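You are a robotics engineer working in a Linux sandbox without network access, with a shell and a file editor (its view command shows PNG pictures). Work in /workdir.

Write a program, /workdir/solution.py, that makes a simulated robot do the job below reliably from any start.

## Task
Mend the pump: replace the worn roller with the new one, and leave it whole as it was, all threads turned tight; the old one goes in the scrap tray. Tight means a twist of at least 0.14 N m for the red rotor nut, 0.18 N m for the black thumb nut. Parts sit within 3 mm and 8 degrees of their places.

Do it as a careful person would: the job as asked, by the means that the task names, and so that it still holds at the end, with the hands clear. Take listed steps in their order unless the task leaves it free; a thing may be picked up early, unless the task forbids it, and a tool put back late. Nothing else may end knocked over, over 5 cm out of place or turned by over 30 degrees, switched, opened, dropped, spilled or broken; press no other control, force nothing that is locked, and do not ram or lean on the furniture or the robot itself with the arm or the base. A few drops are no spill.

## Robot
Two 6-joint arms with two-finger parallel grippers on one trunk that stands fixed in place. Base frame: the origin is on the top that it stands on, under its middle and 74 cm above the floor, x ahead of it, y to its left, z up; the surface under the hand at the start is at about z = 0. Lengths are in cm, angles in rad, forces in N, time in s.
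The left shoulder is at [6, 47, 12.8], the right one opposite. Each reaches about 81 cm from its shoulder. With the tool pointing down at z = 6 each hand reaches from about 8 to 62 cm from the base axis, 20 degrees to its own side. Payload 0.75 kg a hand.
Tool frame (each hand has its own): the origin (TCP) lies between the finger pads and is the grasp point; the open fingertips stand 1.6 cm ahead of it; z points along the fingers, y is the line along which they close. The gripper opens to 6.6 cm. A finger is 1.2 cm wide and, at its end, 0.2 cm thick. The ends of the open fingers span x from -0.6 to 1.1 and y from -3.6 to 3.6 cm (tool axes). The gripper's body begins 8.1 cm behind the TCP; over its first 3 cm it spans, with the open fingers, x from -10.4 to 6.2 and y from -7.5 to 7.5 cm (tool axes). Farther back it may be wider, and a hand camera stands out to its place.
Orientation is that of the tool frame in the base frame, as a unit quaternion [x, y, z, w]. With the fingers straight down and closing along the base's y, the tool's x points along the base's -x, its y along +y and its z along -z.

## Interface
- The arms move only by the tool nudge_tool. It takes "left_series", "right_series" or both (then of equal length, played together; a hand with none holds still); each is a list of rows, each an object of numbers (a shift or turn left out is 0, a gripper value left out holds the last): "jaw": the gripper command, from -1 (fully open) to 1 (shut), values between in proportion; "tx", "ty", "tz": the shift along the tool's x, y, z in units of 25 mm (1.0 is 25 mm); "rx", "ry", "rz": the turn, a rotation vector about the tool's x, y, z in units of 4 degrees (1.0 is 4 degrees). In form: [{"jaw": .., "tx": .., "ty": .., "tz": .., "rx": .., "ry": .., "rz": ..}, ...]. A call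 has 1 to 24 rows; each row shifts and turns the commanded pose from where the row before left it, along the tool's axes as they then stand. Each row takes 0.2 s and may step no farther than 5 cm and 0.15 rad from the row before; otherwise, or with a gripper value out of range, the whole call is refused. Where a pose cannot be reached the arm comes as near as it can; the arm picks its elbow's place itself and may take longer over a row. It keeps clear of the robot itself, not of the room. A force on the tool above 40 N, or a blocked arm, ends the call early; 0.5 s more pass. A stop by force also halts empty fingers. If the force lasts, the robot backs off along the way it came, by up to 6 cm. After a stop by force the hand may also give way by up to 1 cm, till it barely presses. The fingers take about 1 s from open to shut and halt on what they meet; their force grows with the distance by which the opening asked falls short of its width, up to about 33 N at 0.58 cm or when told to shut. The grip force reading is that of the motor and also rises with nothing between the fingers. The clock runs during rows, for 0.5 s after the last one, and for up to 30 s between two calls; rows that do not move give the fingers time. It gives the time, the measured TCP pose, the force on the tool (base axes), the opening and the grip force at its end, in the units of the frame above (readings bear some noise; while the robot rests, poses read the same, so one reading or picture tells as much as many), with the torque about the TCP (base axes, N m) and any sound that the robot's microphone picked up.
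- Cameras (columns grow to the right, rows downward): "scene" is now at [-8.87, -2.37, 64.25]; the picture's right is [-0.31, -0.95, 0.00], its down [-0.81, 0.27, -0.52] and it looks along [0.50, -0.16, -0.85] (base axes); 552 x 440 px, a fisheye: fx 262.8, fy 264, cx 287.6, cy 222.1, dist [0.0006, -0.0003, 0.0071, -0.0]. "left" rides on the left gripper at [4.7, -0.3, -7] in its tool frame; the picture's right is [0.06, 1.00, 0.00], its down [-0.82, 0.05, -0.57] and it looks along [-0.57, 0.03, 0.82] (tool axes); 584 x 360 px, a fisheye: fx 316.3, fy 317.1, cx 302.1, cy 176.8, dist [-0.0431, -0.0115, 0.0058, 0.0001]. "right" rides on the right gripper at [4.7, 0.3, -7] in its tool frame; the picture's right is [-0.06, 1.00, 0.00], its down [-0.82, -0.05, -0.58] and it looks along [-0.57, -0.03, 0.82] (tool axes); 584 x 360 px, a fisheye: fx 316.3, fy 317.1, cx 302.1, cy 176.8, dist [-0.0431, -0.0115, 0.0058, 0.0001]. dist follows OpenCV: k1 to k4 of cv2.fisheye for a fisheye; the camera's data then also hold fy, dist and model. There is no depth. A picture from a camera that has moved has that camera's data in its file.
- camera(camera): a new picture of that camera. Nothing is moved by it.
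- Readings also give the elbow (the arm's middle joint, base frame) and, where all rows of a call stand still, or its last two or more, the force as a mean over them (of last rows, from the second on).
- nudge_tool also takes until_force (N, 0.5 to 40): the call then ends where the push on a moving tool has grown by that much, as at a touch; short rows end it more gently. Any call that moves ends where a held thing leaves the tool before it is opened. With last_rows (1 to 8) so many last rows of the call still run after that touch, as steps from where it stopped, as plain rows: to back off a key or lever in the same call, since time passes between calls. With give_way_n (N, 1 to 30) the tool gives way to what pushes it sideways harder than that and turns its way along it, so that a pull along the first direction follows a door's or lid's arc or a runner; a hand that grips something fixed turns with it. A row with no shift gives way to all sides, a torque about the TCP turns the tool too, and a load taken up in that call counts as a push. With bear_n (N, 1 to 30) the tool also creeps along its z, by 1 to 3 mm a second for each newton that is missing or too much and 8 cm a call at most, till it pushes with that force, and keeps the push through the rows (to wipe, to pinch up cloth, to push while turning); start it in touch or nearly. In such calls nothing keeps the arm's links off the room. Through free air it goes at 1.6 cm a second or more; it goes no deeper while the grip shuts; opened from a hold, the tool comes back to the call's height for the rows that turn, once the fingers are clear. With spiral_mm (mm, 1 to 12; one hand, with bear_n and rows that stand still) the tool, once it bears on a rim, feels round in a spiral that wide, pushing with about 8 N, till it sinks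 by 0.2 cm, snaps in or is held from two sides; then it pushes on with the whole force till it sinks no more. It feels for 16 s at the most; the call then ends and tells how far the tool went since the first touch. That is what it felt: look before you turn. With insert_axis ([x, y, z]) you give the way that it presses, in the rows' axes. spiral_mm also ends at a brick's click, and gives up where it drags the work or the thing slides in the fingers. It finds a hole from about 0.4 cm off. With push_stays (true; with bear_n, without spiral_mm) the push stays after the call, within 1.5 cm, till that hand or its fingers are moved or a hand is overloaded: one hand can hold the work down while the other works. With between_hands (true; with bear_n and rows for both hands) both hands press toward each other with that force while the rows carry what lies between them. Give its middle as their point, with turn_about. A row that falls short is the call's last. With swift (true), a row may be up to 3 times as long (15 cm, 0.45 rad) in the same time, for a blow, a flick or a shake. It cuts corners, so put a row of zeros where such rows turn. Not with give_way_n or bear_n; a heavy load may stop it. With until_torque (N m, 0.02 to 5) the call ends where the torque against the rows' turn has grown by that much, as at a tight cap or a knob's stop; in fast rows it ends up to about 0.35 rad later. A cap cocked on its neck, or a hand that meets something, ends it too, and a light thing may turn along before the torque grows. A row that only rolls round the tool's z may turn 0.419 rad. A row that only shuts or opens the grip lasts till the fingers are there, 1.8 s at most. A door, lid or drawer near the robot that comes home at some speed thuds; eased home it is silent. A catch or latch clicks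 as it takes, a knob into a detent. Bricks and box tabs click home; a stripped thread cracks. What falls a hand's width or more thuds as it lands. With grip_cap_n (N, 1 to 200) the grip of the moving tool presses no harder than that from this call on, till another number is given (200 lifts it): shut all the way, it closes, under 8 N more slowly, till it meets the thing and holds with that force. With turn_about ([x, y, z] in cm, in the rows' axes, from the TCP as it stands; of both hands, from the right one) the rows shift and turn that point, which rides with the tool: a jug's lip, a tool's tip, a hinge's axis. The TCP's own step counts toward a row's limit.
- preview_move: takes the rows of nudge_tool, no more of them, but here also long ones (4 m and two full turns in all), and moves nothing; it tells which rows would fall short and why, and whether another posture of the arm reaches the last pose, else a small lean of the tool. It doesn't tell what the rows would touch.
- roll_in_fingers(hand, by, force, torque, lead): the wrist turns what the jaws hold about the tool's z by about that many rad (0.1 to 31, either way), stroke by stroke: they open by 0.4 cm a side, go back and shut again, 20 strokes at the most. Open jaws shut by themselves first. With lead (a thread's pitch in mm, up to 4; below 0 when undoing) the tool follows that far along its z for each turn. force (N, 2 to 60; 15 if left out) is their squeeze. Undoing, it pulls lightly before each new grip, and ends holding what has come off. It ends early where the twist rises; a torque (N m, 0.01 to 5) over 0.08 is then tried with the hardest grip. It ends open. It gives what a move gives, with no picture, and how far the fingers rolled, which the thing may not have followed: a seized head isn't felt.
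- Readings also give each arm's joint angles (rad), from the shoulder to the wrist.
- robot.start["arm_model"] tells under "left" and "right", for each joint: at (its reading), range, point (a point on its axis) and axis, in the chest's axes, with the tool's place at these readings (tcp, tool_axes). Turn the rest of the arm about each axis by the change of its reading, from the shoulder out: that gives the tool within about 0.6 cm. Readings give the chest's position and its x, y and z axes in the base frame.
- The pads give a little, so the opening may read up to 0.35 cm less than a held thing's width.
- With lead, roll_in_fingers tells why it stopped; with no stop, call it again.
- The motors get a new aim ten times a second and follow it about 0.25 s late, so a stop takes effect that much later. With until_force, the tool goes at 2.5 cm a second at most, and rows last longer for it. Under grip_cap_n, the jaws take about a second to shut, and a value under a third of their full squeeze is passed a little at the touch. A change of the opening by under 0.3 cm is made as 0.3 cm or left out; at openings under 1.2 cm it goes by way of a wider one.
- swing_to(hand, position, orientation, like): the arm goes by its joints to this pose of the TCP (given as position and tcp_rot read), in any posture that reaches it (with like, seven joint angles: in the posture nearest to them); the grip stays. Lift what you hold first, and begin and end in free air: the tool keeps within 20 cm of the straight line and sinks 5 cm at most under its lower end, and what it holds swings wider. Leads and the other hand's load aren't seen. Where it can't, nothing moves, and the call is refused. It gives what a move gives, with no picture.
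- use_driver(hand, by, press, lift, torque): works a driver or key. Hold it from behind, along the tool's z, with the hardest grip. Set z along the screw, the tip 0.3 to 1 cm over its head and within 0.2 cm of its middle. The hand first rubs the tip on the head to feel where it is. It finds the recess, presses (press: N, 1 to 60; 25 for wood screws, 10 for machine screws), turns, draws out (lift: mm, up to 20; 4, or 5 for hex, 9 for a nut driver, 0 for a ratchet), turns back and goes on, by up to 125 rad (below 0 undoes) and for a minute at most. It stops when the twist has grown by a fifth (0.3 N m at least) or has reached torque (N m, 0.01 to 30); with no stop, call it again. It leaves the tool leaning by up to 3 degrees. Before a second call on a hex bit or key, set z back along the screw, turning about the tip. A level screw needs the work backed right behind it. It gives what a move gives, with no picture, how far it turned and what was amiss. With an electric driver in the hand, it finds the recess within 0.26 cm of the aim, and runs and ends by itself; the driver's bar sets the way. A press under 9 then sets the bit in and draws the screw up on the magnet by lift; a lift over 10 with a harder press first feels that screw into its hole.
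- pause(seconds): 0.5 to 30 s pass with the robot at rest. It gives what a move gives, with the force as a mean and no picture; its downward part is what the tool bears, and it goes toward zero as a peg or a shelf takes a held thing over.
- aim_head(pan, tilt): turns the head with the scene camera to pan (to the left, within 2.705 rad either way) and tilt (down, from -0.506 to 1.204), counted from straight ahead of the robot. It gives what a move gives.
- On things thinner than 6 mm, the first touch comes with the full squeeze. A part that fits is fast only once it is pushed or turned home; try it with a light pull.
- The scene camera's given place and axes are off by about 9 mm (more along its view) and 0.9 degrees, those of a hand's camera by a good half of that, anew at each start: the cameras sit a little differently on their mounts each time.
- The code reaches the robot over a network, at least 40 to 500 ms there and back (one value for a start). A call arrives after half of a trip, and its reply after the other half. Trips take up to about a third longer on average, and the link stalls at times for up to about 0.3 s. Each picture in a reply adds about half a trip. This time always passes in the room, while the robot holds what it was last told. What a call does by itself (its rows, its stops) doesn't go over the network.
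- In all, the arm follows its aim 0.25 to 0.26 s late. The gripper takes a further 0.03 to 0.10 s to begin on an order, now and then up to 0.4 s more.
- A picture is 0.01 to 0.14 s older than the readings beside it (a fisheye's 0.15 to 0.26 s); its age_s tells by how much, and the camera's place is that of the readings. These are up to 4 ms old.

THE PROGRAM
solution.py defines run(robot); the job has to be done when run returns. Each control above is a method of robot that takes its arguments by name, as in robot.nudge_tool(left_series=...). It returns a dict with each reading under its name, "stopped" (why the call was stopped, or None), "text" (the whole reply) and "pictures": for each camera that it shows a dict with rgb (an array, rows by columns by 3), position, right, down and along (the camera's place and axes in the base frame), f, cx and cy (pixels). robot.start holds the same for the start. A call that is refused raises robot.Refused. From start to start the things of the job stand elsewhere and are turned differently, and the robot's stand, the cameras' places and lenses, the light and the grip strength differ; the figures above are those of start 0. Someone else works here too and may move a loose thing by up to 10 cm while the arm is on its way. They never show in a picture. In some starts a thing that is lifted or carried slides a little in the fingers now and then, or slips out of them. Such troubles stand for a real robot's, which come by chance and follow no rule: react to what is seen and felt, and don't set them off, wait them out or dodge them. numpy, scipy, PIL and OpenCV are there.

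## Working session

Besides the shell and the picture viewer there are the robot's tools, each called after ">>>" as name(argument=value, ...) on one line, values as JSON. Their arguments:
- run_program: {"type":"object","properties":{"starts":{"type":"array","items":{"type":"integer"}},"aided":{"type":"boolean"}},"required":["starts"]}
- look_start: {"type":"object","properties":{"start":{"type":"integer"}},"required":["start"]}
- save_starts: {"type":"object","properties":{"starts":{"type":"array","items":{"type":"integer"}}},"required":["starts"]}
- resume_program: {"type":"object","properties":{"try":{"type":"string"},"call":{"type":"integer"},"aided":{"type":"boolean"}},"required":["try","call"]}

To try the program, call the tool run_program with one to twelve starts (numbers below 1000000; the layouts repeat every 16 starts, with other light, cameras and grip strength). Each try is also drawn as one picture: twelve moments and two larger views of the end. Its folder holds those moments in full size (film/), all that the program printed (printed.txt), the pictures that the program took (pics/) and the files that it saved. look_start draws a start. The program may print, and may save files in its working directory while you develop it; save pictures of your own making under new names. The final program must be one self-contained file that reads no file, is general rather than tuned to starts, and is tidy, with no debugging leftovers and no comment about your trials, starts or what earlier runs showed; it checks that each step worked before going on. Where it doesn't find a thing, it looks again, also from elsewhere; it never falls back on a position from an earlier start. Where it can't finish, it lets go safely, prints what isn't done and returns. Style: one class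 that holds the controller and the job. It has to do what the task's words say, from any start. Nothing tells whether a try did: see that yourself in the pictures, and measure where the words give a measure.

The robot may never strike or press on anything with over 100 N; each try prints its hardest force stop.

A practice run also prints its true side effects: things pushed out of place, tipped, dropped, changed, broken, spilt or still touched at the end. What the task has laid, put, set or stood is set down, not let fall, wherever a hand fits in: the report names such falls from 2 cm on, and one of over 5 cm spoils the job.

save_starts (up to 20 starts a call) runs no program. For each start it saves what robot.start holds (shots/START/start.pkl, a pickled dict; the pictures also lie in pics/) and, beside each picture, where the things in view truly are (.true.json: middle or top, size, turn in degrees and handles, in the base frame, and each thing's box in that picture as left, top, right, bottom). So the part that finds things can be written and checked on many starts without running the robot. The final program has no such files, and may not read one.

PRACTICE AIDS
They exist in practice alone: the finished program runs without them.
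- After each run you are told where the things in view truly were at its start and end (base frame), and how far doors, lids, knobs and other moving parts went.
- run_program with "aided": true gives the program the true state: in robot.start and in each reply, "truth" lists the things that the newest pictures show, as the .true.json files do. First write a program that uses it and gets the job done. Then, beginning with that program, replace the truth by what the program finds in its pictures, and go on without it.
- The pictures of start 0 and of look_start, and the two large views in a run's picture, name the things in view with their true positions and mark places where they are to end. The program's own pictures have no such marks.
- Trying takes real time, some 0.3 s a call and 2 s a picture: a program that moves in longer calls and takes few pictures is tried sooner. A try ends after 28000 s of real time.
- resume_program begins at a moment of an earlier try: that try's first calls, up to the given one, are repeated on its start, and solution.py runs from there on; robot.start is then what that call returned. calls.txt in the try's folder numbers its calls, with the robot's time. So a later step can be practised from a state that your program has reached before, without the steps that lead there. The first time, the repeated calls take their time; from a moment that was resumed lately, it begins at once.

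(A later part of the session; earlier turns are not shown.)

```bash
cd /workdir; ls; wc -l src/*.py dev/*.py; cat src/a_geom.py
```

```text
dev
pics
runs
shots
solution.py
src
start0
view
  120 src/a_geom.py
  258 src/b_vision.py
   22 src/c_parts.py
  244 src/d_ctrl.py
   37 dev/base.py
   38 dev/cam.py
   22 dev/e2.py
   33 dev/e3.py
   45 dev/e4.py
   19 dev/e5.py
   51 dev/hooks.py
   33 dev/kin.py
   14 dev/m.py
   10 dev/mont.py
    7 dev/t1.py
   26 dev/t2.py
    9 dev/t3.py
    5 dev/t4.py
   44 dev/t5.py
   51 dev/t6.py
   69 dev/t7.py
  132 dev/trk.py
 1289 total
"""Mends the dosing pump: takes it apart, swaps the worn roller for the new one, builds it up again.

Lengths are in cm. Unless said otherwise a pose is a 4 x 4 matrix in the pump's frame, whose origin
lies on the bench under the rotor, with y along the guard and z up. The arms' readings are some
degrees off, so the hand cameras keep measuring the pump, and a filter learns each arm's errors.
"""
from types import SimpleNamespace

import cv2
import numpy as np
from scipy.spatial.transform import Rotation

HANDS = ("left", "right")
UP = np.array([0.0, 0.0, 1.0])


# ---------------------------------------------------------------- poses and kinematics

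def rot(vector):
    return cv2.Rodrigues(np.array(vector, float))[0]


def rotvec(matrix):
    return Rotation.from_matrix(matrix).as_rotvec()


def pose(place=(0, 0, 0), turn=(0, 0, 0)):
    """A pose from a place and a rotation vector or matrix."""
    result = np.eye(4)
    result[:3, :3] = turn if np.ndim(turn) == 2 else rot(turn)
    result[:3, 3] = place
    return result


def twist(step):
    return pose(step[:3], step[3:])


def untwist(frame):
    return np.r_[frame[:3, 3], rotvec(frame[:3, :3])]


def inv(frame):
    return pose(-frame[:3, :3].T @ frame[:3, 3], frame[:3, :3].T)


def apply(frame, points):
    return np.asarray(points, float) @ frame[:3, :3].T + frame[:3, 3]


def shifted(frame, offset):
    return pose(offset) @ frame


def raised(frame, height):
    return shifted(frame, UP * height)


def gap(start, goal):
    """The shift and the turn that lead from one pose to another, in the outer axes."""
    return np.r_[goal[:3, 3] - start[:3, 3], rotvec(goal[:3, :3] @ start[:3, :3].T)]


def moved(frame, step):
    return pose(frame[:3, 3] + step[:3], rot(step[3:]) @ frame[:3, :3])


def pointing_down(place, yaw=0.0, lean=0.0):
    """A tool pose. At yaw 0 the camera faces ahead; lean tips the fingers away from the camera."""
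    return pose(place, rot(UP * yaw) @ rot([0, -lean, 0]) @ np.diag([-1.0, 1.0, -1.0]))


def yaw_of(tool):
    return np.arctan2(-tool[0, 1], tool[1, 1])


def wrapped(angle, period=2 * np.pi):
    return (angle + period / 2) % period - period / 2


def unit(vectors):
    return vectors / (np.linalg.norm(vectors, axis=-1, keepdims=True) + 1e-12)


JOINTS = [0, 1, 3, 4, 5, 6]


def make_chain(model, chest):
    tool = Rotation.from_matrix(np.array(model["tool_axes"]).T).as_matrix()
    return SimpleNamespace(
        zero=np.array(model["at"])[JOINTS], limits=np.array(model["range"])[JOINTS],
        points=np.array(model["point"])[JOINTS] + chest, axes=unit(np.array(model["axis"])[JOINTS]),
        tool=pose(np.array(model["tcp"]) + chest, tool))


def forward(chain, angles):
    """The tool's pose in the base frame and its Jacobian."""
    turn, shift, axes, points = np.eye(3), np.zeros(3), [], []
    for axis, point, angle in zip(chain.axes, chain.points, angles - chain.zero):
        axes.append(turn @ axis)
        points.append(turn @ point + shift)
        turn = turn @ rot(axis * angle)
        shift = points[-1] - turn @ point
    tool = pose(shift, turn) @ chain.tool
    return tool, np.vstack([np.cross(axes, tool[:3, 3] - np.array(points)).T, np.transpose(axes)])


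def inverse(chain, goal, angles, least_bend=0.24):
    """Joint angles near the given ones for a pose, elbow up, and by how much they miss it."""
    weights = np.array([1, 1, 1, 20, 20, 20])
    low = np.maximum(chain.limits[:, 0], [-9, -9, least_bend, -9, -9, -9])
    for _ in range(40):
        tool, jacobian = forward(chain, angles)
        error, jacobian = weights * gap(tool, goal), weights[:, None] * jacobian
        if np.linalg.norm(error) < 1e-3:
            break
        step = jacobian.T @ np.linalg.solve(jacobian @ jacobian.T + 0.05 * np.eye(6), error)
        angles = np.clip(angles + step * min(1, 0.4 / np.abs(step).max()), low, chain.limits[:, 1])
    return angles, np.linalg.norm(error)
```

```bash
cd /workdir; cat src/b_vision.py src/c_parts.py
```

```text
# ---------------------------------------------------------------- pictures

def make_view(picture):
    axes = np.array([picture["right"], picture["down"], picture["along"]]).T
    rgb = np.asarray(picture["rgb"], np.float32)
    return SimpleNamespace(
        rgb=cv2.GaussianBlur(rgb, (0, 0), 0.7), hidden=np.zeros(rgb.shape[:2], np.uint8),
        given=pose(picture["position"], Rotation.from_matrix(axes).as_matrix()),
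        focal=np.array([picture["f"], picture["fy"]]), centre=np.array([picture["cx"], picture["cy"]]),
        lens=np.r_[np.array(picture["dist"])[::-1], 1.0])


def project(view, points):
    """Pixels of points in the camera's frame."""
    side = np.maximum(np.hypot(points[..., 0], points[..., 1]), 1e-9)
    angle = np.arctan2(side, points[..., 2])
    bent = angle * np.polyval(view.lens, np.minimum(angle, 1.5) ** 2)
    return points[..., :2] * (bent / side)[..., None] * view.focal + view.centre


def rays(view, pixels):
    """Directions of pixels in the camera's frame."""
    flat = (np.asarray(pixels, float) - view.centre) / view.focal
    bent = np.maximum(np.linalg.norm(flat, axis=-1), 1e-9)
    angle = bent
    for _ in range(8):
        angle = bent / np.polyval(view.lens, angle ** 2)
    return np.concatenate([flat * (np.sin(angle) / bent)[..., None], np.cos(angle)[..., None]], -1)


def pixels_of(view, points):
    return project(view, apply(inv(view.camera), points))


def at_height(view, pixels, height):
    way = rays(view, pixels) @ view.camera[:3, :3].T
    return view.camera[:3, 3] + way * ((height - view.camera[2, 3]) / np.minimum(way[..., 2:], -1e-3))


def sample(image, pixels):
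    grid = np.asarray(pixels, np.float32).reshape(len(pixels), -1, 2)
    values = cv2.remap(image, grid[..., 0], grid[..., 1], cv2.INTER_LINEAR, borderMode=cv2.BORDER_REPLICATE)
    return values.reshape(pixels.shape[:-1] + image.shape[2:])


def in_sight(view, pixels):
    height, width = view.hidden.shape
    inside = (pixels > 4).all(1) & (pixels < [width - 5, height - 5]).all(1)
    return inside & (sample(view.hidden, pixels) == 0)


def hide(view, points):
    """Marks the hull of some points (camera frame) as covered."""
    hull = cv2.convexHull(np.round(project(view, points)).astype(np.int32))
    cv2.fillPoly(view.hidden, [hull], 255)
    cv2.polylines(view.hidden, [hull], True, 255, 7)


def cue(kind, rgb):
    """A value that is higher on a part of this colour than around it."""
    red, green, blue = rgb[..., 0], rgb[..., 1], rgb[..., 2]
    total = red + green + blue + 30
    if kind == "amber":
        return 3 * (red - blue) / total
    if kind == "steel":
        return 8 * (red - blue) / total
    if kind == "blue":
        return 2 * (2 * blue - red - green) / total
    if kind == "red":
        return 3 * (red - green) / total
    return np.log(total) if kind == "light" else -np.log(total)


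# ---------------------------------------------------------------- shapes and their outlines

def slab(half, corner, bottom, top, colour=None, at=(0, 0), weight=1.0, bevel=0.0):
    """An upright prism with round corners; one without a colour only hides what lies behind it."""
    return SimpleNamespace(half=np.array(half, float), corner=corner, bottom=bottom, top=top, colour=colour,
                           at=np.array(at, float), weight=weight, bevel=bevel)


def cylinder(radius, bottom, top, colour=None, at=(0, 0), weight=1.0, bevel=0.0):
    return slab((radius, radius), radius, bottom, top, colour, at, weight, bevel)


def rim(solid):
    """Points round a solid's plan, and their outward normals."""
    core = solid.half - solid.corner
    count = 8 if core.any() else int(np.clip(8 * solid.corner + 2, 3, 12)) * 4
    angles = (np.arange(count) + 0.5) * 2 * np.pi / count
    normals = [np.c_[np.cos(angles), np.sin(angles)]]
    points = [normals[0] * solid.corner + np.sign(normals[0]) * core]
    for axis in np.flatnonzero(core):
        along = np.linspace(-1, 1, int(4.5 * core[axis]) + 2)[:, None] * core * np.eye(2)[axis]
        for normal in (np.eye(2)[1 - axis], -np.eye(2)[1 - axis]):
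            points.append(along + normal * solid.half)
            normals.append(np.tile(normal, (len(along), 1)))
    return np.vstack(points) + solid.at, np.vstack(normals)


def corners(solids):
    plans = [(rim(solid)[0], z) for solid in solids for z in (solid.bottom, solid.top)]
    return np.vstack([np.c_[plan, np.full(len(plan), z)] for plan, z in plans])


def plan_distance(solid, points):
    beyond = np.abs(points[..., :2] - solid.at) - (solid.half - solid.corner)
    return np.linalg.norm(np.maximum(beyond, 0), axis=-1) - solid.corner


def covers(solid, eye, points):
    """Whether a solid stands between the eye and each point."""
    if solid.top - solid.bottom < 0.1:
        return np.zeros(len(points), bool)
    way = points - eye
    drop = np.where(np.abs(way[:, 2]) < 1e-6, 1e-6, way[:, 2])
    ends = np.clip(np.sort(np.c_[solid.bottom + 0.03 - eye[2], 0 * drop[:1] + solid.top - 0.03 - eye[2]]
                           / drop[:, None], axis=1), 0, 1)
    parts = ends[:, :1] + (ends[:, 1:] - ends[:, :1]) * np.linspace(0, 1, 14)
    near = plan_distance(solid, eye + parts[..., None] * way[:, None]).min(1) < 0.08
    return near & (ends[:, 1] > ends[:, 0])


def outline(solids, eye):
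    """The visible outline of solids: points, tangents, outward directions, colours and weights."""
    found = []
    for solid in solids:
        if not solid.colour:
            continue
        plan, normals = rim(solid)
        facing = ((eye[:2] - plan) * normals).sum(1) > 0
        points = np.c_[plan, np.where(facing, solid.bottom, solid.top)]
        tangents = np.c_[-normals[:, 1], normals[:, 0], 0 * facing]
        diagonal = np.c_[normals, np.where(facing, -1, 1)]
        outward = unit(np.cross(tangents, points - eye))
        outward *= np.sign((outward * diagonal).sum(1))[:, None]
        points += solid.bevel * (outward - diagonal)
        if solid.colour == "steel":
            points, tangents, outward = points[~facing], tangents[~facing], outward[~facing]
        distance = np.linalg.norm(eye[:2] - solid.at)
        if np.all(solid.half == solid.corner) and solid.top - solid.bottom > 1 and distance > solid.corner + 0.5:
            bearing = np.arctan2(*(eye[:2] - solid.at)[::-1])
            heights = np.arange(solid.bottom + 0.25, solid.top - 0.2, 0.3)
            for angle in bearing + np.array([-1, 1]) * np.arccos(solid.corner / distance):
                normal = np.array([np.cos(angle), np.sin(angle), 0])
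                points = np.vstack([points, np.r_[solid.at, 0] + solid.corner * normal + heights[:, None] * UP])
                tangents = np.vstack([tangents, np.tile(UP, (len(heights), 1))])
                outward = np.vstack([outward, np.tile(normal, (len(heights), 1))])
        seen = np.ones(len(points), bool)
        for other in solids:
            if other is not solid:
                seen &= ~covers(other, eye, points)
        found.append((points[seen], tangents[seen], outward[seen],
                      np.full(seen.sum(), solid.colour), np.full(seen.sum(), solid.weight)))
    return [np.concatenate(column) for column in zip(*found)]


FINGER_TIP = np.array([[0.83, 0.0, 1.608], [-0.144, -0.011, 1.591]])
FINGER_INNER_EDGE = np.array([FINGER_TIP[1], [-2.193, 0.565, -4.0]])
FINGER_OUTER_EDGE = np.array([[0.83, 0.205, 1.608], [1.653, 1.98, -2.5]])


def on_finger(points, side, opening):
    return (np.asarray(points) + [0, opening / 2, 0]) * [1, side, 1]


def finger_outline(opening):
    found = []
    for side in (-1, 1):
        for ends, parts, outward in ((FINGER_TIP, np.linspace(0.2, 0.8, 6), [0, -1, 1]),
                                     (FINGER_INNER_EDGE, np.linspace(0.05, 1, 24), [-1, -1, 0]),
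                                     (FINGER_OUTER_EDGE, np.linspace(0.08, 0.85, 20), [1, 1, 1])):
            start, end = on_finger(ends, side, opening)
            each = np.ones((len(parts), 1))
            found.append((start + parts[:, None] * (end - start), each * (end - start),
                          each * outward * [1, side, 1], np.full(len(parts), "dark"), each[:, 0]))
    return [np.concatenate(column) for column in zip(*found)]


# ---------------------------------------------------------------- fitting outlines to pictures

def lay_out(view, edges, placed):
    """Pixels and outward normals of an outline whose frame is placed so in the camera's."""
    points, tangents, outward = edges[:3]
    pixels, along, out = (project(view, apply(placed, points + 0.01 * step)) for step in (0, tangents, outward))
    normals = unit((along - pixels)[:, ::-1] * [1, -1])
    return pixels, normals * np.sign((normals * (out - pixels)).sum(1))[:, None]


def seek_edges(view, pixels, normals, colours, reach):
    """How far along each normal the part's colour ends, and whether it does within reach."""
    steps = np.arange(-reach - 3, reach + 3.1, 0.5)
    line = pixels[:, None] + steps[:, None] * normals[:, None]
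    across = (normals[:, ::-1] * [1, -1])[:, None]
    rgb = sum(sample(view.rgb, line + side * across) for side in (-1.2, 0, 1.2)) / 3
    slope = np.linalg.norm(rgb[:, 6:-4] - rgb[:, 4:-6], axis=-1)
    level = np.zeros(rgb.shape[:2])
    for colour in set(colours):
        level[colours == colour] = cue(colour, rgb[colours == colour])
    fall, steps = (level[:, :-10] - level[:, 10:])[:, 1:-1], steps[6:-6]
    before, here, after = slope[:, :-2], slope[:, 1:-1], slope[:, 2:]
    score = ((here >= before) & (here > after) & (fall > 0.15)) * np.minimum(fall, 0.8) * np.sqrt(here)
    score = score * np.exp(-(steps / reach) ** 2)
    offsets = steps + 0.25 * (before - after) / np.minimum(before - 2 * here + after, -1e-6)
    return offsets[np.arange(len(pixels)), score.argmax(1)], score.max(1) > 0


def slide(view, edges, placed, span):
    """The pixel shift, within span, that lays an outline best on its colours."""
    pixels, normals = lay_out(view, edges, placed)
    shifts = np.mgrid[-span:span + 1:2, -span:span + 1:2].reshape(2, -1).T.astype(np.float32)
    score = 0
    for colour in set(edges[3]):
        mine = edges[3] == colour
        level = cv2.GaussianBlur(cue(colour, view.rgb), (0, 0), 1.5)
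        places, out = pixels[mine][:, None] + shifts, 2.5 * normals[mine][:, None]
        fall = np.clip(sample(level, places - out) - sample(level, places + out), 0, 0.5)
        score = score + edges[4][mine] @ (fall * (sample(view.hidden, places) == 0))
    middle = pixels.mean(0)
    return rays(view, middle), rays(view, middle + shifts[np.argmax(score)])


def fit(view, edges_from, expected, spread, start=None, reaches=(8, 5, 3, 2)):
    """Fits a frame's pose in the camera's to the picture.

    edges_from gives the frame's outline from an eye; expected and spread (a covariance of a twist in
    that frame) are what is known beforehand. The result's share is the part of the outline that fits.
    """
    placed = expected if start is None else start
    known = np.linalg.inv(spread)
    result = SimpleNamespace(placed=expected, spread=spread, count=0, share=0.0)
    for reach in reaches:
        edges = edges_from(inv(placed)[:3, 3])
        pixels, normals = lay_out(view, edges, placed)
        seen = np.flatnonzero(in_sight(view, pixels))
        if len(seen) < 8:
            return result
        offsets, found = seek_edges(view, pixels[seen], normals[seen], edges[3][seen], reach)
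        used = seen[found]
        points, normals = edges[0][used], normals[used]
        targets = pixels[used] + offsets[found, None] * normals
        for _ in range(4):
            now = project(view, apply(placed, points))
            misses = ((targets - now) * normals).sum(1)
            slopes = np.stack([((project(view, apply(placed, points + step)) - now) * normals).sum(1) * 1e4
                               for step in np.eye(3) * 1e-4], 1)
            jacobian = np.c_[slopes, np.cross(points, slopes)]
            weights = edges[4][used] / (1 + (misses / max(0.7, reach / 3)) ** 2) ** 2
            information = known + jacobian.T @ (weights[:, None] * jacobian)
            pull = jacobian.T @ (weights * misses) + known @ untwist(inv(placed) @ expected)
            placed = placed @ twist(np.linalg.solve(information, pull))
    good = np.abs(misses) < 1.1
    result = SimpleNamespace(placed=placed, spread=np.linalg.inv(information), count=int(good.sum()),
                             share=good.sum() / len(seen))
    result.debug = (pixels[seen], pixels[used][good])  # DEV
    return result


# ---------------------------------------------------------------- the pump

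POSTS = {"left": np.array([0.0, 6.0]), "right": np.array([0.0, -6.0])}
FRAME = [slab((5.5, 7.5), 0.25, -0.25, 5.0, "steel", weight=0.4, bevel=0.25),
         cylinder(2.8, 5.4, 6.2), cylinder(2.75, 6.2, 8.4),
         slab((1.2, 1.2), 0.1, 0.0, 0.4, at=(0, 8.7)), slab((1.2, 1.2), 0.1, 0.0, 0.4, at=(0, -8.7))]
FRAME += [cylinder(0.6, 5.0, 11.3, at=post) for post in POSTS.values()]
SHAPES = {
    "thumb nut": [cylinder(1.4, 0.0, 1.8), cylinder(0.8, 1.8, 1.8, "light"), cylinder(0.31, 1.8, 1.8, "dark", weight=0.5)],
    "guard": [slab((2.69, 7.49), 0.8, 0.0, 0.78, "amber")],
    "rotor nut": [cylinder(1.3, 0.0, 1.8)],
    "disc": [cylinder(2.72, 0.0, 0.8, "blue")],
}
SEATS = {"left nut": (0, 6, 12.1), "right nut": (0, -6, 12.1), "guard": (0, 0, 11.3), "rotor nut": (0, 0, 9.3), "disc": (0, 0, 8.5)}
SHAPES["left nut"] = SHAPES["right nut"] = SHAPES["thumb nut"]


def set_at(solids, place):
    return [SimpleNamespace(**{**vars(solid), "at": solid.at + place[:2], "bottom": solid.bottom + place[2],
                               "top": solid.top + place[2]}) for solid in solids]
```

```bash
cd /workdir; cat src/d_ctrl.py dev/hooks.py dev/e5.py dev/mk.sh dev/m.py
```

```text
# ---------------------------------------------------------------- the controller and the job

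FULL_OPENING = 6.6
# Errors that are learnt: the pump's x, y and yaw, then for each arm six joint offsets, two sags and
# the camera's mount.
ARM_SPREAD = np.r_[0.03, 0.02, 0.02, 0.07, 0.05, 0.04, 0.004, 0.004, [0.5] * 3, [0.008] * 3]
LOCAL_SPREAD = np.diag([0.04] * 3 + [0.002] * 3) ** 2
# By how much a joint's command leads it while it moves down or up.
LEADS = np.array([[-4, -36, -10, -4, -8, -5], [4, 0, 4, 4, 7, 5]]) / 1000


class PumpMender:
    def __init__(self, robot):
        self.robot = robot
        self.reading = robot.start
        self.fitted = set(SEATS)
        self.errors = np.zeros(3 + 2 * len(ARM_SPREAD))
        self.spread = np.diag(np.r_[1.5, 1.5, 0.03, ARM_SPREAD, ARM_SPREAD] ** 2)
        self.arms = {}
        for index, hand in enumerate(HANDS):
            self.arms[hand] = SimpleNamespace(
                chain=make_chain(robot.start["arm_model"][hand], robot.start["chest position"]),
                slot=3 + index * len(ARM_SPREAD) + np.arange(len(ARM_SPREAD)),
                mount=inv(self.read_pose(hand)) @ make_view(robot.start["pictures"][hand]).given,
                command=None, leads=LEADS.copy(), local=np.eye(4), holds=None, grasp=None)

    # ------------------------------------------------------------ readings and their errors

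    def call(self, control, **arguments):
        self.reading = getattr(self.robot, control)(**arguments)
        return self.reading

    def read_pose(self, hand):
        return pose(self.reading[hand + "_position"], Rotation.from_quat(self.reading[hand + "_tcp_rot"]).as_matrix())

    def angles(self, hand):
        return np.array(self.reading[hand + "_joint angles"])[JOINTS]

    def opening(self, hand):
        return self.reading[hand + "_gripper_width"]

    def pump_pose(self, errors=None):
        errors = self.errors if errors is None else errors
        return pose([errors[0], errors[1], 0], UP * errors[2])

    def joint_errors(self, hand, angles, errors):
        own = errors[self.arms[hand].slot]
        levers = -forward(self.arms[hand].chain, angles)[1][2, 1:3]
        return own[:6] + np.r_[0, own[6:8] * (levers - [45, 33]) / 10, 0, 0, 0]

    def modelled(self, hand, read, errors):
        """Where the tool is by the learnt errors, when it is read at this pose."""
        chain, angles = self.arms[hand].chain, self.angles(hand)
        true = forward(chain, angles + self.joint_errors(hand, angles, errors))[0]
        return inv(self.pump_pose(errors)) @ true @ inv(forward(chain, angles)[0]) @ read

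    def tool(self, hand):
        return self.modelled(hand, self.read_pose(hand), self.errors) @ self.arms[hand].local

    def mount(self, hand, errors=None):
        errors = self.errors if errors is None else errors
        return self.arms[hand].mount @ twist(errors[self.arms[hand].slot[8:]])

    def angles_for(self, hand, goal, near=None, least_bend=0.24):
        """The joint readings at which the tool truly has this pose, and by how much they miss it."""
        arm = self.arms[hand]
        near = self.angles(hand) if near is None else near
        goal = self.pump_pose() @ goal @ inv(arm.local)
        true, miss = inverse(arm.chain, goal, near + self.errors[arm.slot[:6]], least_bend)
        return true - self.joint_errors(hand, true, self.errors), miss

    # ------------------------------------------------------------ moving

    def rows(self, start, poses, jaw=None):
        rows = []
        for goal in poses:
            step = untwist(inv(start) @ goal) / np.repeat([2.5, np.radians(4)], 3)
            rows.append(dict(zip(("tx", "ty", "tz", "rx", "ry", "rz"), map(float, step))))
            if jaw is not None:
                rows[-1]["jaw"] = float(np.clip(1 - 2 * jaw / FULL_OPENING, -1, 1))
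            start = goal
        return rows

    def send(self, hand, poses, jaw=None, **options):
        """Commands these poses (as read, base frame) one after the other."""
        arm = self.arms[hand]
        steps, start = [], arm.command
        for goal in poses:
            way = gap(start, goal)
            count = int(max(np.linalg.norm(way[:3]) / 4.5, np.linalg.norm(way[3:]) / 0.145)) + 1
            steps += [moved(start, way * (index + 1) / count) for index in range(count)]
            start = goal
        rows = self.rows(arm.command, steps, jaw)
        arm.command = start
        for first in range(0, len(rows), 24):
            reply = self.call("nudge_tool", **{hand + "_series": rows[first:first + 24]}, **options)
            if reply["stopped"] or "out of reach" in reply["text"]:
                arm.command = None
                return False
        return True

    def relative(self, hand, rows, **options):
        """Plays rows in the tool's axes, after which the commanded pose is no longer known."""
        self.arms[hand].command = None
        return self.call("nudge_tool", **{hand + "_series": rows}, **options)

    def resume_command(self, hand):
        """Commands the pose at which the arm stays as it is."""
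        arm = self.arms[hand]
        angles, _ = inverse(arm.chain, self.read_pose(hand), self.angles(hand))
        angles = angles + arm.leads.mean(0)
        angles[2] = max(angles[2], 0.3)
        command = forward(arm.chain, angles)[0]
        self.call("swing_to", hand=hand, position=command[:3, 3].tolist(),
                  orientation=Rotation.from_matrix(command[:3, :3]).as_quat().tolist(),
                  like=np.insert(angles, 2, 0.0).tolist())
        arm.command = command

    def move(self, hand, *goals, jaw=None, pace=3.0, **options):
        """Goes through these poses on straight lines, with the joints' friction made up for."""
        arm = self.arms[hand]
        if arm.command is None:
            self.resume_command(hand)
        start = self.tool(hand)
        angles = self.angles_for(hand, start)[0]
        lead = inverse(arm.chain, arm.command, angles)[0] - angles
        poses, run = [], np.zeros(6)
        for goal in goals:
            way = gap(start, goal)
            count = int(max(np.linalg.norm(way[:3]) / pace, np.linalg.norm(way[3:]) / 0.13)) + 1
            for index in range(count):
                wanted, miss = self.angles_for(hand, moved(start, way * (index + 1) / count), angles)
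                if miss > 0.3:
                    raise RuntimeError(f"the {hand} arm can't reach {np.round(goal[:3, 3], 1)}")
                step, angles = wanted - angles, wanted
                run = np.where(run * step > 0, run + step, step)
                low, high = arm.leads if np.linalg.norm(way[:3]) > 1.2 else (
                    np.minimum(arm.leads[0], lead), np.maximum(arm.leads[1], lead))
                lead = np.clip(lead + 6 * step, low, high)
                poses.append(forward(arm.chain, angles + lead)[0])
            start = goal
        if not self.send(hand, poses + poses[-1:], jaw, **options):
            return False
        lead = angles + lead - inverse(arm.chain, self.read_pose(hand), self.angles(hand))[0]
        for joint in np.flatnonzero((np.abs(run) > 0.04) & (angles[2] > 0.7)):
            side = int(run[joint] > 0)
            change = np.clip(lead[joint] - arm.leads[side, joint], -0.006, 0.006)
            arm.leads[side, joint] += 0.3 * change
        return True

    def settle(self, hand, goal, within=0.06, height_within=0.2, tries=10):
        """Corrects the tool's pose until it is this close to the goal."""
        arm = self.arms[hand]
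        for attempt in range(tries):
            error = gap(self.tool(hand), goal)
            sideways, level = np.linalg.norm(error[:2]), abs(error[2]) < height_within
            self.note("   settle", hand, np.round(10 * error[:3], 1), np.round(np.degrees(error[3:]), 1))  # DEV
            if level and sideways < within * (1 + attempt / tries) and np.linalg.norm(error[3:]) < 0.015:
                return True
            if not level or sideways > 0.3 or arm.command is None:
                self.move(hand, goal)
            else:
                error[2] = 0
                turn = self.pump_pose()[:3, :3]
                self.send(hand, [moved(arm.command, np.r_[turn @ error[:3], turn @ error[3:]])] * 2)
        return False

    def set_jaw(self, hand, opening, **options):
        jaw = float(np.clip(1 - 2 * opening / FULL_OPENING, -1, 1))
        self.call("nudge_tool", **{hand + "_series": [{"jaw": jaw}, {}, {}]}, **options)
        return self.opening(hand)

    # ------------------------------------------------------------ looking

    def picture(self, hand):
        """A picture from a hand, with the camera's and the tool's pose and the fingers masked."""
        arm = self.arms[hand]
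        view = make_view(self.robot.camera(camera=hand)["pictures"][hand])
        view.hand, view.read = hand, view.given @ inv(arm.mount)
        self.place_view(view)
        view.opening = self.opening(hand)
        from_tool = inv(self.mount(hand))
        for side in (-1, 1):
            wedge = np.vstack([FINGER_TIP, FINGER_INNER_EDGE, FINGER_OUTER_EDGE, [-3.0, 0.8, -6.0], [2.0, 0.5, -6.0]])
            root = [[x, y, z] for x, z in ((2.1, -2.7), (3.0, -4.0), (0, -6.0)) for y in (0.4, 4.5)]
            hide(view, apply(from_tool, on_finger(wedge, side, view.opening)))
            hide(view, apply(from_tool, on_finger(root, side, view.opening)))
        self.keep(view)  # DEV
        return view

    def place_view(self, view):
        view.tool = self.modelled(view.hand, view.read, self.errors) @ self.arms[view.hand].local
        view.camera = view.tool @ self.mount(view.hand)

    def learn(self, predict, hand, view, edges_from, floor, span=0, least=(40, 0.55)):
        """Fits an outline whose pose in the camera's frame follows from the errors, and updates these."""
        expected = predict(self.errors)
        jacobian = np.zeros((6, len(self.errors)))
        for index in np.r_[0:3, self.arms[hand].slot]:
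            nearby = predict(self.errors + 1e-5 * np.eye(len(self.errors))[index])
            jacobian[:, index] = untwist(inv(expected) @ nearby) / 1e-5
        spread = jacobian @ self.spread @ jacobian.T + floor
        starts = [expected]
        if span:
            before, after = slide(view, edges_from(inv(expected)[:3, 3]), expected, span)
            starts = [pose(turn=np.cross(before, after)) @ expected, pose(10 * (after - before)) @ expected]
        reaches = (12, 8, 5, 3, 2) if span else (5, 3, 2)
        best = max((fit(view, edges_from, expected, spread, start, reaches) for start in starts), key=lambda f: f.count)
        step, known = untwist(inv(expected) @ best.placed), np.linalg.inv(spread)
        self.note("   learn", hand, best.count, round(best.share, 2), "maha", round(step @ known @ step, 1), view=view, fit=best)  # DEV
        if best.count < least[0] or best.share < least[1] or step @ known @ step > 80:
            return None
        gain = self.spread @ jacobian.T @ known
        self.errors = self.errors + gain @ step
        self.spread = self.spread - gain @ (spread - best.spread) @ gain.T
        return best.placed

    def learn_mount(self, hand):
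        """Finds how the camera sits on the hand from the fingers' outline."""
        view = self.picture(hand)
        view.hidden[:] = 0
        return self.learn(lambda errors: inv(self.mount(hand, errors)), hand, view,
                          lambda eye: finger_outline(view.opening), np.diag([0.01] * 3 + [0.001] * 3) ** 2,
                          span=40, least=(75, 0.75)) is not None

    def pump_solids(self, without=()):
        return FRAME + [solid for name in self.fitted if name not in without
                        for solid in set_at(SHAPES[name], np.array(SEATS[name]))]

    def sight_pump(self, view, span=0):
        """Corrects the arm's pose by the pump's outline in its picture."""
        hand, arm, solids = view.hand, self.arms[view.hand], self.pump_solids()
        carry = view.tool[:3, :3]
        lever = np.block([[carry, np.cross(view.tool[:3, 3], carry.T).T], [np.zeros((3, 3)), carry]])
        placed = self.learn(lambda errors: inv(self.modelled(hand, view.read, errors) @ self.mount(hand, errors)),
                            hand, view, lambda eye: outline(solids, eye), lever @ LOCAL_SPREAD @ lever.T, span)
        if placed is None:
            return False
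        arm.local = inv(self.modelled(hand, view.read, self.errors)) @ inv(placed) @ inv(self.mount(hand))
        self.note("   local", np.round(10 * gap(view.tool, inv(placed) @ inv(self.mount(hand)))[:3], 1), np.round(10 * arm.local[:3, 3], 1), np.round(np.degrees(rotvec(arm.local[:3, :3])), 2))  # DEV
        self.place_view(view)
        return True


# ---- DEV hooks
import pickle, traceback, time
np.set_printoptions(precision=2, suppress=True, linewidth=200)
_SKIP=('time','left_','right_','chest','head pan','left joints allow','right joints allow')
def _note(self,*a,view=None,fit=None):
    if view is not None and fit is not None and hasattr(fit,'debug') and hasattr(view,'index'):
        self.log[view.index].setdefault('fits',[]).append(fit.debug)
        self.log[view.index]['camera_after']=None
    if view is not None and hasattr(view,'index'): a=a+(f'#{view.index}',)
    print(f'[{self.ncall}]',*a,file=self.out,flush=True)
def _keep(self,view):
    view.index=len(self.log)
    self.log.append(dict(pic=self._pic,view=view,tag=self.tag,fitted=set(self.fitted),errors=self.errors.copy(),reading={k:v for k,v in self.reading.items() if k not in('pictures','truth','text','arm_model')},truth=self._truth,holds={h:(a.holds,a.grasp) for h,a in self.arms.items()}))
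class Spy:
    def __init__(s,robot): s._r=robot; s.m=None; s.start=robot.start; s.Refused=robot.Refused
    def __getattr__(s,k):
        f=getattr(s._r,k)
        def g(**kw):
            r=f(**kw); m=s.m; m.ncall+=1
            if k=='camera': m._pic=r['pictures'][kw['camera']]; m._truth=r.get('truth'); return r
            ex=' | '.join(l for l in r['text'].split('\n') if not l.startswith(_SKIP))
            h=kw.get('hand') or ('left' if 'left_series' in kw else 'right')
            opts={a:b for a,b in kw.items() if not a.endswith('_series') and a!='hand'}
            if k!='swing_to' and h+'_position' in r and (opts or ex or r['stopped'] or m.loud):
                m.reading=r
                m.note('  >',k,h,opts,'t',r['time'],'at',m.tool(h)[:3,3],'F',r[h+'_ft_force'],'Tz',r[h+'_torque'][2],'w',r[h+'_gripper_width'],r[h+'_grasp_force'],r['stopped'] or '',ex)
            return r
        return g
PumpMender.note=_note; PumpMender.keep=_keep
def dev_run(robot,job):
    spy=Spy(robot); m=PumpMender(spy); spy.m=m; m.out=open('out.txt','w'); m.log=[]; m.ncall=0; m.tag=''; m.loud=False
    try: job(m)
    except Exception: traceback.print_exc(file=m.out); print(traceback.format_exc()[-600:])
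    finally:
        for e in m.log:
            v=e.pop('view'); e['camera']=getattr(v,'camera',None); e['tool']=getattr(v,'tool',None); e['hand']=getattr(v,'hand','scene'); e['hidden']=np.packbits(v.hidden>0); e['rgb']=e['pic']['rgb']
        pickle.dump(m.log,open('log.pkl','wb')); m.note('errors',m.errors[:3],np.degrees(m.errors[3:11]),m.errors[11:14],np.degrees(m.errors[17:25]),m.errors[25:28],'leads',[np.round(1000*a.leads).astype(int).tolist() for a in m.arms.values()]); m.out.close()
def truth(m,*names):
    T=m.robot.camera(camera='scene').get('truth') or []
    for t in T:
        if 'centre' in t and any(n in t['name'] for n in names): m.note('   TRUE',t['name'],np.array(t['centre'])-m.c0,'yaw',t['yaw'],'tilt',t['tilt'],t['size'],t['foot_top_z'])
def aided_start(m):
    T={t['name']:t for t in m.robot.start['truth']}
    m.c0=np.r_[T['amber pump guard']['centre'][:2],0]; m.errors[:2]=m.c0[:2]+[.5,-.5]
    for h,s in (('left',1),('right',-1)): m.move(h,pointing_down([22-m.c0[0],s*28-m.c0[1],26]))
def quick_cal(m,h):
    s=1 if h=='left' else -1
    m.note('mount',m.learn_mount(h))
    for i,(p,yaw) in enumerate([([-8,s*5,21],0),([-3,s*4,19],0),([-5,s*8,18],-s*.8),([-1,s*9,18],-s*1.4),([-3,s*5,19],s*.5)]):
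        m.move(h,pointing_down(p,yaw)); m.sight_pump(m.picture(h),60 if i==0 else 16)
def job(m):
    aided_start(m)
    for h,s in (('right',-1),('left',1)):
        m.tag='cal'; quick_cal(m,h)
        n=np.array(SEATS[h+' nut'],float); G=pointing_down(n+[0,0,2.1])
        m.tag='nut'; m.move(h,raised(G,3.5),jaw=4.4); m.sight_pump(m.picture(h)); m.settle(h,raised(G,3.5))
        m.move(h,G,pace=1); m.sight_pump(m.picture(h)); m.settle(h,G,height_within=.12)
        m.loud=True
        m.set_jaw(h,0,grip_cap_n=20); m.picture(h)
        for k in range(8):
            r=m.call('roll_in_fingers',hand=h,by=-6.28,force=25,lead=-1.0); m.arms[h].command=None
            m.picture(h); truth(m,'thumb')
            if m.opening(h)<3.0: break
        m.fitted.discard(h+' nut')
        m.relative(h,[dict(tz=-.4)]*3); m.picture(h); truth(m,'thumb')
        m.loud=False
        m.move(h,pointing_down([-2,s*7,18],yaw_of(m.tool(h)))); m.sight_pump(m.picture(h))
        m.move(h,pointing_down([-8,s*22,18]))
def run(robot): dev_run(robot,job)
cd /workdir; cat src/[a-z]_*.py dev/hooks.py dev/$1.py > solution.py; python3 -c "import ast;ast.parse(open('/workdir/solution.py').read())"
import pickle, numpy as np, cv2, sys
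def mont(ims,path,cols=3,sc=1.0,labels=None):
    out=[]
    for i,im in enumerate(ims):
        im=cv2.resize(np.ascontiguousarray(im[:,:,::-1]),None,fx=sc,fy=sc,interpolation=cv2.INTER_CUBIC)
        cv2.putText(im,str(labels[i] if labels else i),(5,18),0,.6,(0,255,255),2); out.append(im)
    H=max(o.shape[0] for o in out);W=max(o.shape[1] for o in out)
    out=[cv2.copyMakeBorder(o,0,H-o.shape[0],0,W-o.shape[1],0) for o in out]
    while len(out)%cols: out.append(out[0]*0)
    cv2.imwrite(path,np.vstack([np.hstack(out[i:i+cols]) for i in range(0,len(out),cols)]))
if __name__=='__main__':
    log=pickle.load(open(sys.argv[1]+'/log.pkl','rb'))
    idx=eval(sys.argv[2]); 
    mont([log[i]['rgb'] for i in idx],'/workdir/view/a.png',int(sys.argv[3]),float(sys.argv[4]),[f"{i} {log[i]['tag']}" for i in idx])
```

```bash
cd /workdir; cat runs/006_start14/out.txt | cut -c1-260 | tail -70; python3 dev/m.py runs/006_start14 "[6,7,8,9,11,13,15,16,17]" 3 1.0
```

```text
[11]    local [ 0.1 -0.3 -0.2] [ 0.1 -0.1  0. ] [-0.03  0.02 -0.02]
[13]    learn right 220 0.94 maha 2.1 #4
[13]    local [-0.5  0.   0.2] [0.  0.2 0. ] [-0.06  0.02 -0.02]
[15]    learn right 164 0.94 maha 1.7 #5
[15]    local [-0.4  0.1  0.2] [ 0.3  0.1 -0.1] [-0.03  0.04 -0.02]
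[17]    learn right 131 0.88 maha 1.1 #6
[17]    local [ 0.   0.3 -0.1] [0.2 0.2 0. ] [-0.03  0.03  0.01]
[17]    settle right [-1.4  0.2  1.4] [0.3 0.3 0.1]
[18]    settle right [-2.3 -1.1  1.2] [-0.4  0.2  0.2]
[19]    settle right [-2.2 -1.   1.5] [-0.4  0.1 -0.2]
[20]    settle right [-0.8 -0.7  2.1] [ 0.2  0.2 -0.2]
[21]    settle right [-0.5  1.5  3.5] [ 0.4 -0.3  0.2]
[22]    settle right [0.7 0.1 2.4] [ 0.3 -0.2  0.2]
[23]    settle right [-1.   0.7 -0.3] [ 0.2 -0.2  0.1]
[24]    settle right [-0.9  0.5 -1. ] [ 0.  -0.1 -0.2]
[25]    settle right [-1.2  0.5 -1.4] [ 0.  -0.1 -0.2]
[26]    settle right [-0.4 -0.1 -2.6] [-0.2 -0.1  0.4]
[29]    learn right 87 0.84 maha 1.6 #7
[29]    local [-0.3  0.   0.1] [ 0.4  0.1 -0.1] [ 0.01  0.01 -0.01]
[29]    settle right [-1.5  1.6  2.5] [0.3 0.3 0.3]
[30]    settle right [1.3 0.2 1.2] [ 0.5 -0.1 -0. ]
[31]    settle right [ 1.4 -1.5  1.1] [-0.1 -0.4 -0.2]
[32]    settle right [ 0.1 -0.9  1.4] [ 0.  -0.1 -0.2]
[33]    settle right [-1.4  0.8  2.2] [ 0.1 -0.2  0.1]
[34]    settle right [-0.1  0.2  2.6] [0.4 0.1 0.1]
[35]    settle right [-0.3  1.   0.1] [ 0.3 -0.2  0.1]
[36]    settle right [-1.9 -0.9 -3.2] [-0.7  0.5  0.1]
[37]    settle right [ 0.6  0.1 -2.9] [-0.2 -0.1  0.1]
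[38]    settle right [0.3 0.1 1.6] [ 0.2 -0.  -0. ]
[40]   > nudge_tool right {'grip_cap_n': 20} t 52.5 at [ 0.08 -5.99 14.03] F [-2.6, -2.6, -0.4] Tz -0.02 w 2.7 17.3  
[42]   > roll_in_fingers right {'by': -6.28, 'force': 25, 'lead': -1.0} t 111.1 at [ 0.05 -6.02 14.01] F [0.4, -0.2, -0.7] Tz 0.01 w 6.58 0.2  fingers rolled: -6.283 | strokes: 5
[44]    TRUE black thumb nut [ 0.  6. 13.] yaw -90.0 tilt 0 [2.8, 2.8, 1.8] [12.1, 13.9]
[44]    TRUE black thumb nut [ 0.  -6.  13.1] yaw -91.0 tilt 0 [2.8, 2.8, 1.8] [12.2, 14.0]
[45]   > roll_in_fingers right {'by': -6.28, 'force': 25, 'lead': -1.0} t 185.3 at [ 0.17 -5.92 14.19] F [0.1, -1.5, -0.2] Tz -0.03 w 6.6 0.0  fingers rolled: -4.712 | strokes: 4
[47]    TRUE black thumb nut [ 0.  6. 13.] yaw -90.0 tilt 0 [2.8, 2.8, 1.8] [12.1, 13.9]
[47]    TRUE black thumb nut [ 0.  -6.  13.2] yaw -178.0 tilt 0 [2.8, 2.8, 1.8] [12.3, 14.1]
[48]   > roll_in_fingers right {'by': -6.28, 'force': 25, 'lead': -1.0} t 264.9 at [ 0.23 -5.99 13.74] F [0.1, -0.6, 1.4] Tz 0.03 w 6.6 0.0  fingers rolled: -4.398 | strokes: 4
[50]    TRUE black thumb nut [ 0.  6. 13.] yaw -90.0 tilt 0 [2.8, 2.8, 1.8] [12.1, 13.9]
[50]    TRUE black thumb nut [ 0.  -6.  13.3] yaw 73.0 tilt 0 [2.8, 2.8, 1.8] [12.4, 14.2]
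[51]   > roll_in_fingers right {'by': -6.28, 'force': 25, 'lead': -1.0} t 312.4 at [-0.   -6.04 13.87] F [0.0, -0.2, -0.5] Tz -0.01 w 4.12 0.0  fingers rolled: -6.283 | strokes: 4
[53]    TRUE black thumb nut [ 0.  6. 13.] yaw -90.0 tilt 0 [2.8, 2.8, 1.8] [12.1, 13.9]
[53]    TRUE black thumb nut [ 0.  -6.  13.4] yaw 67.0 tilt 0 [2.8, 2.8, 1.8] [12.5, 14.3]
[54]   > roll_in_fingers right {'by': -6.28, 'force': 25, 'lead': -1.0} t 350.8 at [ 0.02 -6.   13.97] F [-0.2, -0.7, -1.7] Tz -0.02 w 4.12 0.0  fingers rolled: -6.283 | strokes: 4
[56]    TRUE black thumb nut [ 0.  6. 13.] yaw -90.0 tilt 0 [2.8, 2.8, 1.8] [12.1, 13.9]
[56]    TRUE black thumb nut [ 0.  -6.  13.5] yaw 64.0 tilt 0 [2.8, 2.8, 1.8] [12.6, 14.4]
[57]   > roll_in_fingers right {'by': -6.28, 'force': 25, 'lead': -1.0} t 400.8 at [ 0.05 -6.03 13.92] F [0.4, -0.6, -0.5] Tz 0.0 w 6.6 0.0  fingers rolled: -6.283 | strokes: 4
[59]    TRUE black thumb nut [ 0.  6. 13.] yaw -90.0 tilt 0 [2.8, 2.8, 1.8] [12.1, 13.9]
[59]    TRUE black thumb nut [ 0.  -6.  13.6] yaw 63.0 tilt 0 [2.8, 2.8, 1.8] [12.7, 14.5]
[60]   > roll_in_fingers right {'by': -6.28, 'force': 25, 'lead': -1.0} t 437.3 at [ 0.05 -6.02 14.01] F [-0.4, 0.0, 0.2] Tz 0.0 w 4.12 0.1  fingers rolled: -6.283 | strokes: 4
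[62]    TRUE black thumb nut [ 0.  6. 13.] yaw -90.0 tilt 0 [2.8, 2.8, 1.8] [12.1, 13.9]
[62]    TRUE black thumb nut [ 0.  -6.  13.6] yaw 64.0 tilt 0 [2.8, 2.8, 1.8] [12.7, 14.5]
[63]   > roll_in_fingers right {'by': -6.28, 'force': 25, 'lead': -1.0} t 473.1 at [ 0.07 -5.96 14.12] F [1.3, 2.2, 1.2] Tz 0.0 w 4.12 0.1  fingers rolled: -6.283 | strokes: 4
[65]    TRUE black thumb nut [ 0.  6. 13.] yaw -90.0 tilt 0 [2.8, 2.8, 1.8] [12.1, 13.9]
[65]    TRUE black thumb nut [ 0.  -6.  13.6] yaw 62.0 tilt 0 [2.8, 2.8, 1.8] [12.7, 14.5]
[66]   > nudge_tool right {} t 475.4 at [-0.19 -5.97 16.22] F [-2.2, -5.2, -5.7] Tz 0.0 w 4.12 0.2  
[68]    TRUE black thumb nut [ 0.  6. 13.] yaw -90.0 tilt 0 [2.8, 2.8, 1.8] [12.1, 13.9]
[68]    TRUE black thumb nut [ 0.  -6.  13.6] yaw 62.0 tilt 0 [2.8, 2.8, 1.8] [12.7, 14.5]
[71]    learn right 84 0.9 maha 2.5 #18
[71]    local [0.1 0.3 0. ] [ 0.4 -0.1 -0.1] [0.02 0.03 0.06]
Traceback (most recent call last):
  File "solution.py", line 677, in dev_run
    try: job(m)
         ~~~^^^
  File "solution.py", line 713, in job
    m.move(h,pointing_down([-8,s*22,18]))
    ~~~~~~^^^^^^^^^^^^^^^^^^^^^^^^^^^^^^^
  File "solution.py", line 535, in move
    raise RuntimeError(f"the {hand} arm can't reach {np.round(goal[:3, 3], 1)}")
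RuntimeError: the right arm can't reach [ -8. -22.  18.]
[71] errors [34.16 -1.51  0.  ] [0. 0. 0. 0. 0. 0. 0. 0.] [0. 0. 0.] [-0.65 -0.44  0.26  3.24  0.09 -2.5   0.05 -0.01] [0.67 0.29 0.39] leads [[[-4, -34, -10, -4, -6, -6], [4, 0, 2, 4, 7, 5]], [[-4, -38, -13, -4, -5, -3], [4, -3, 2, 4, 5, 5]]]
```

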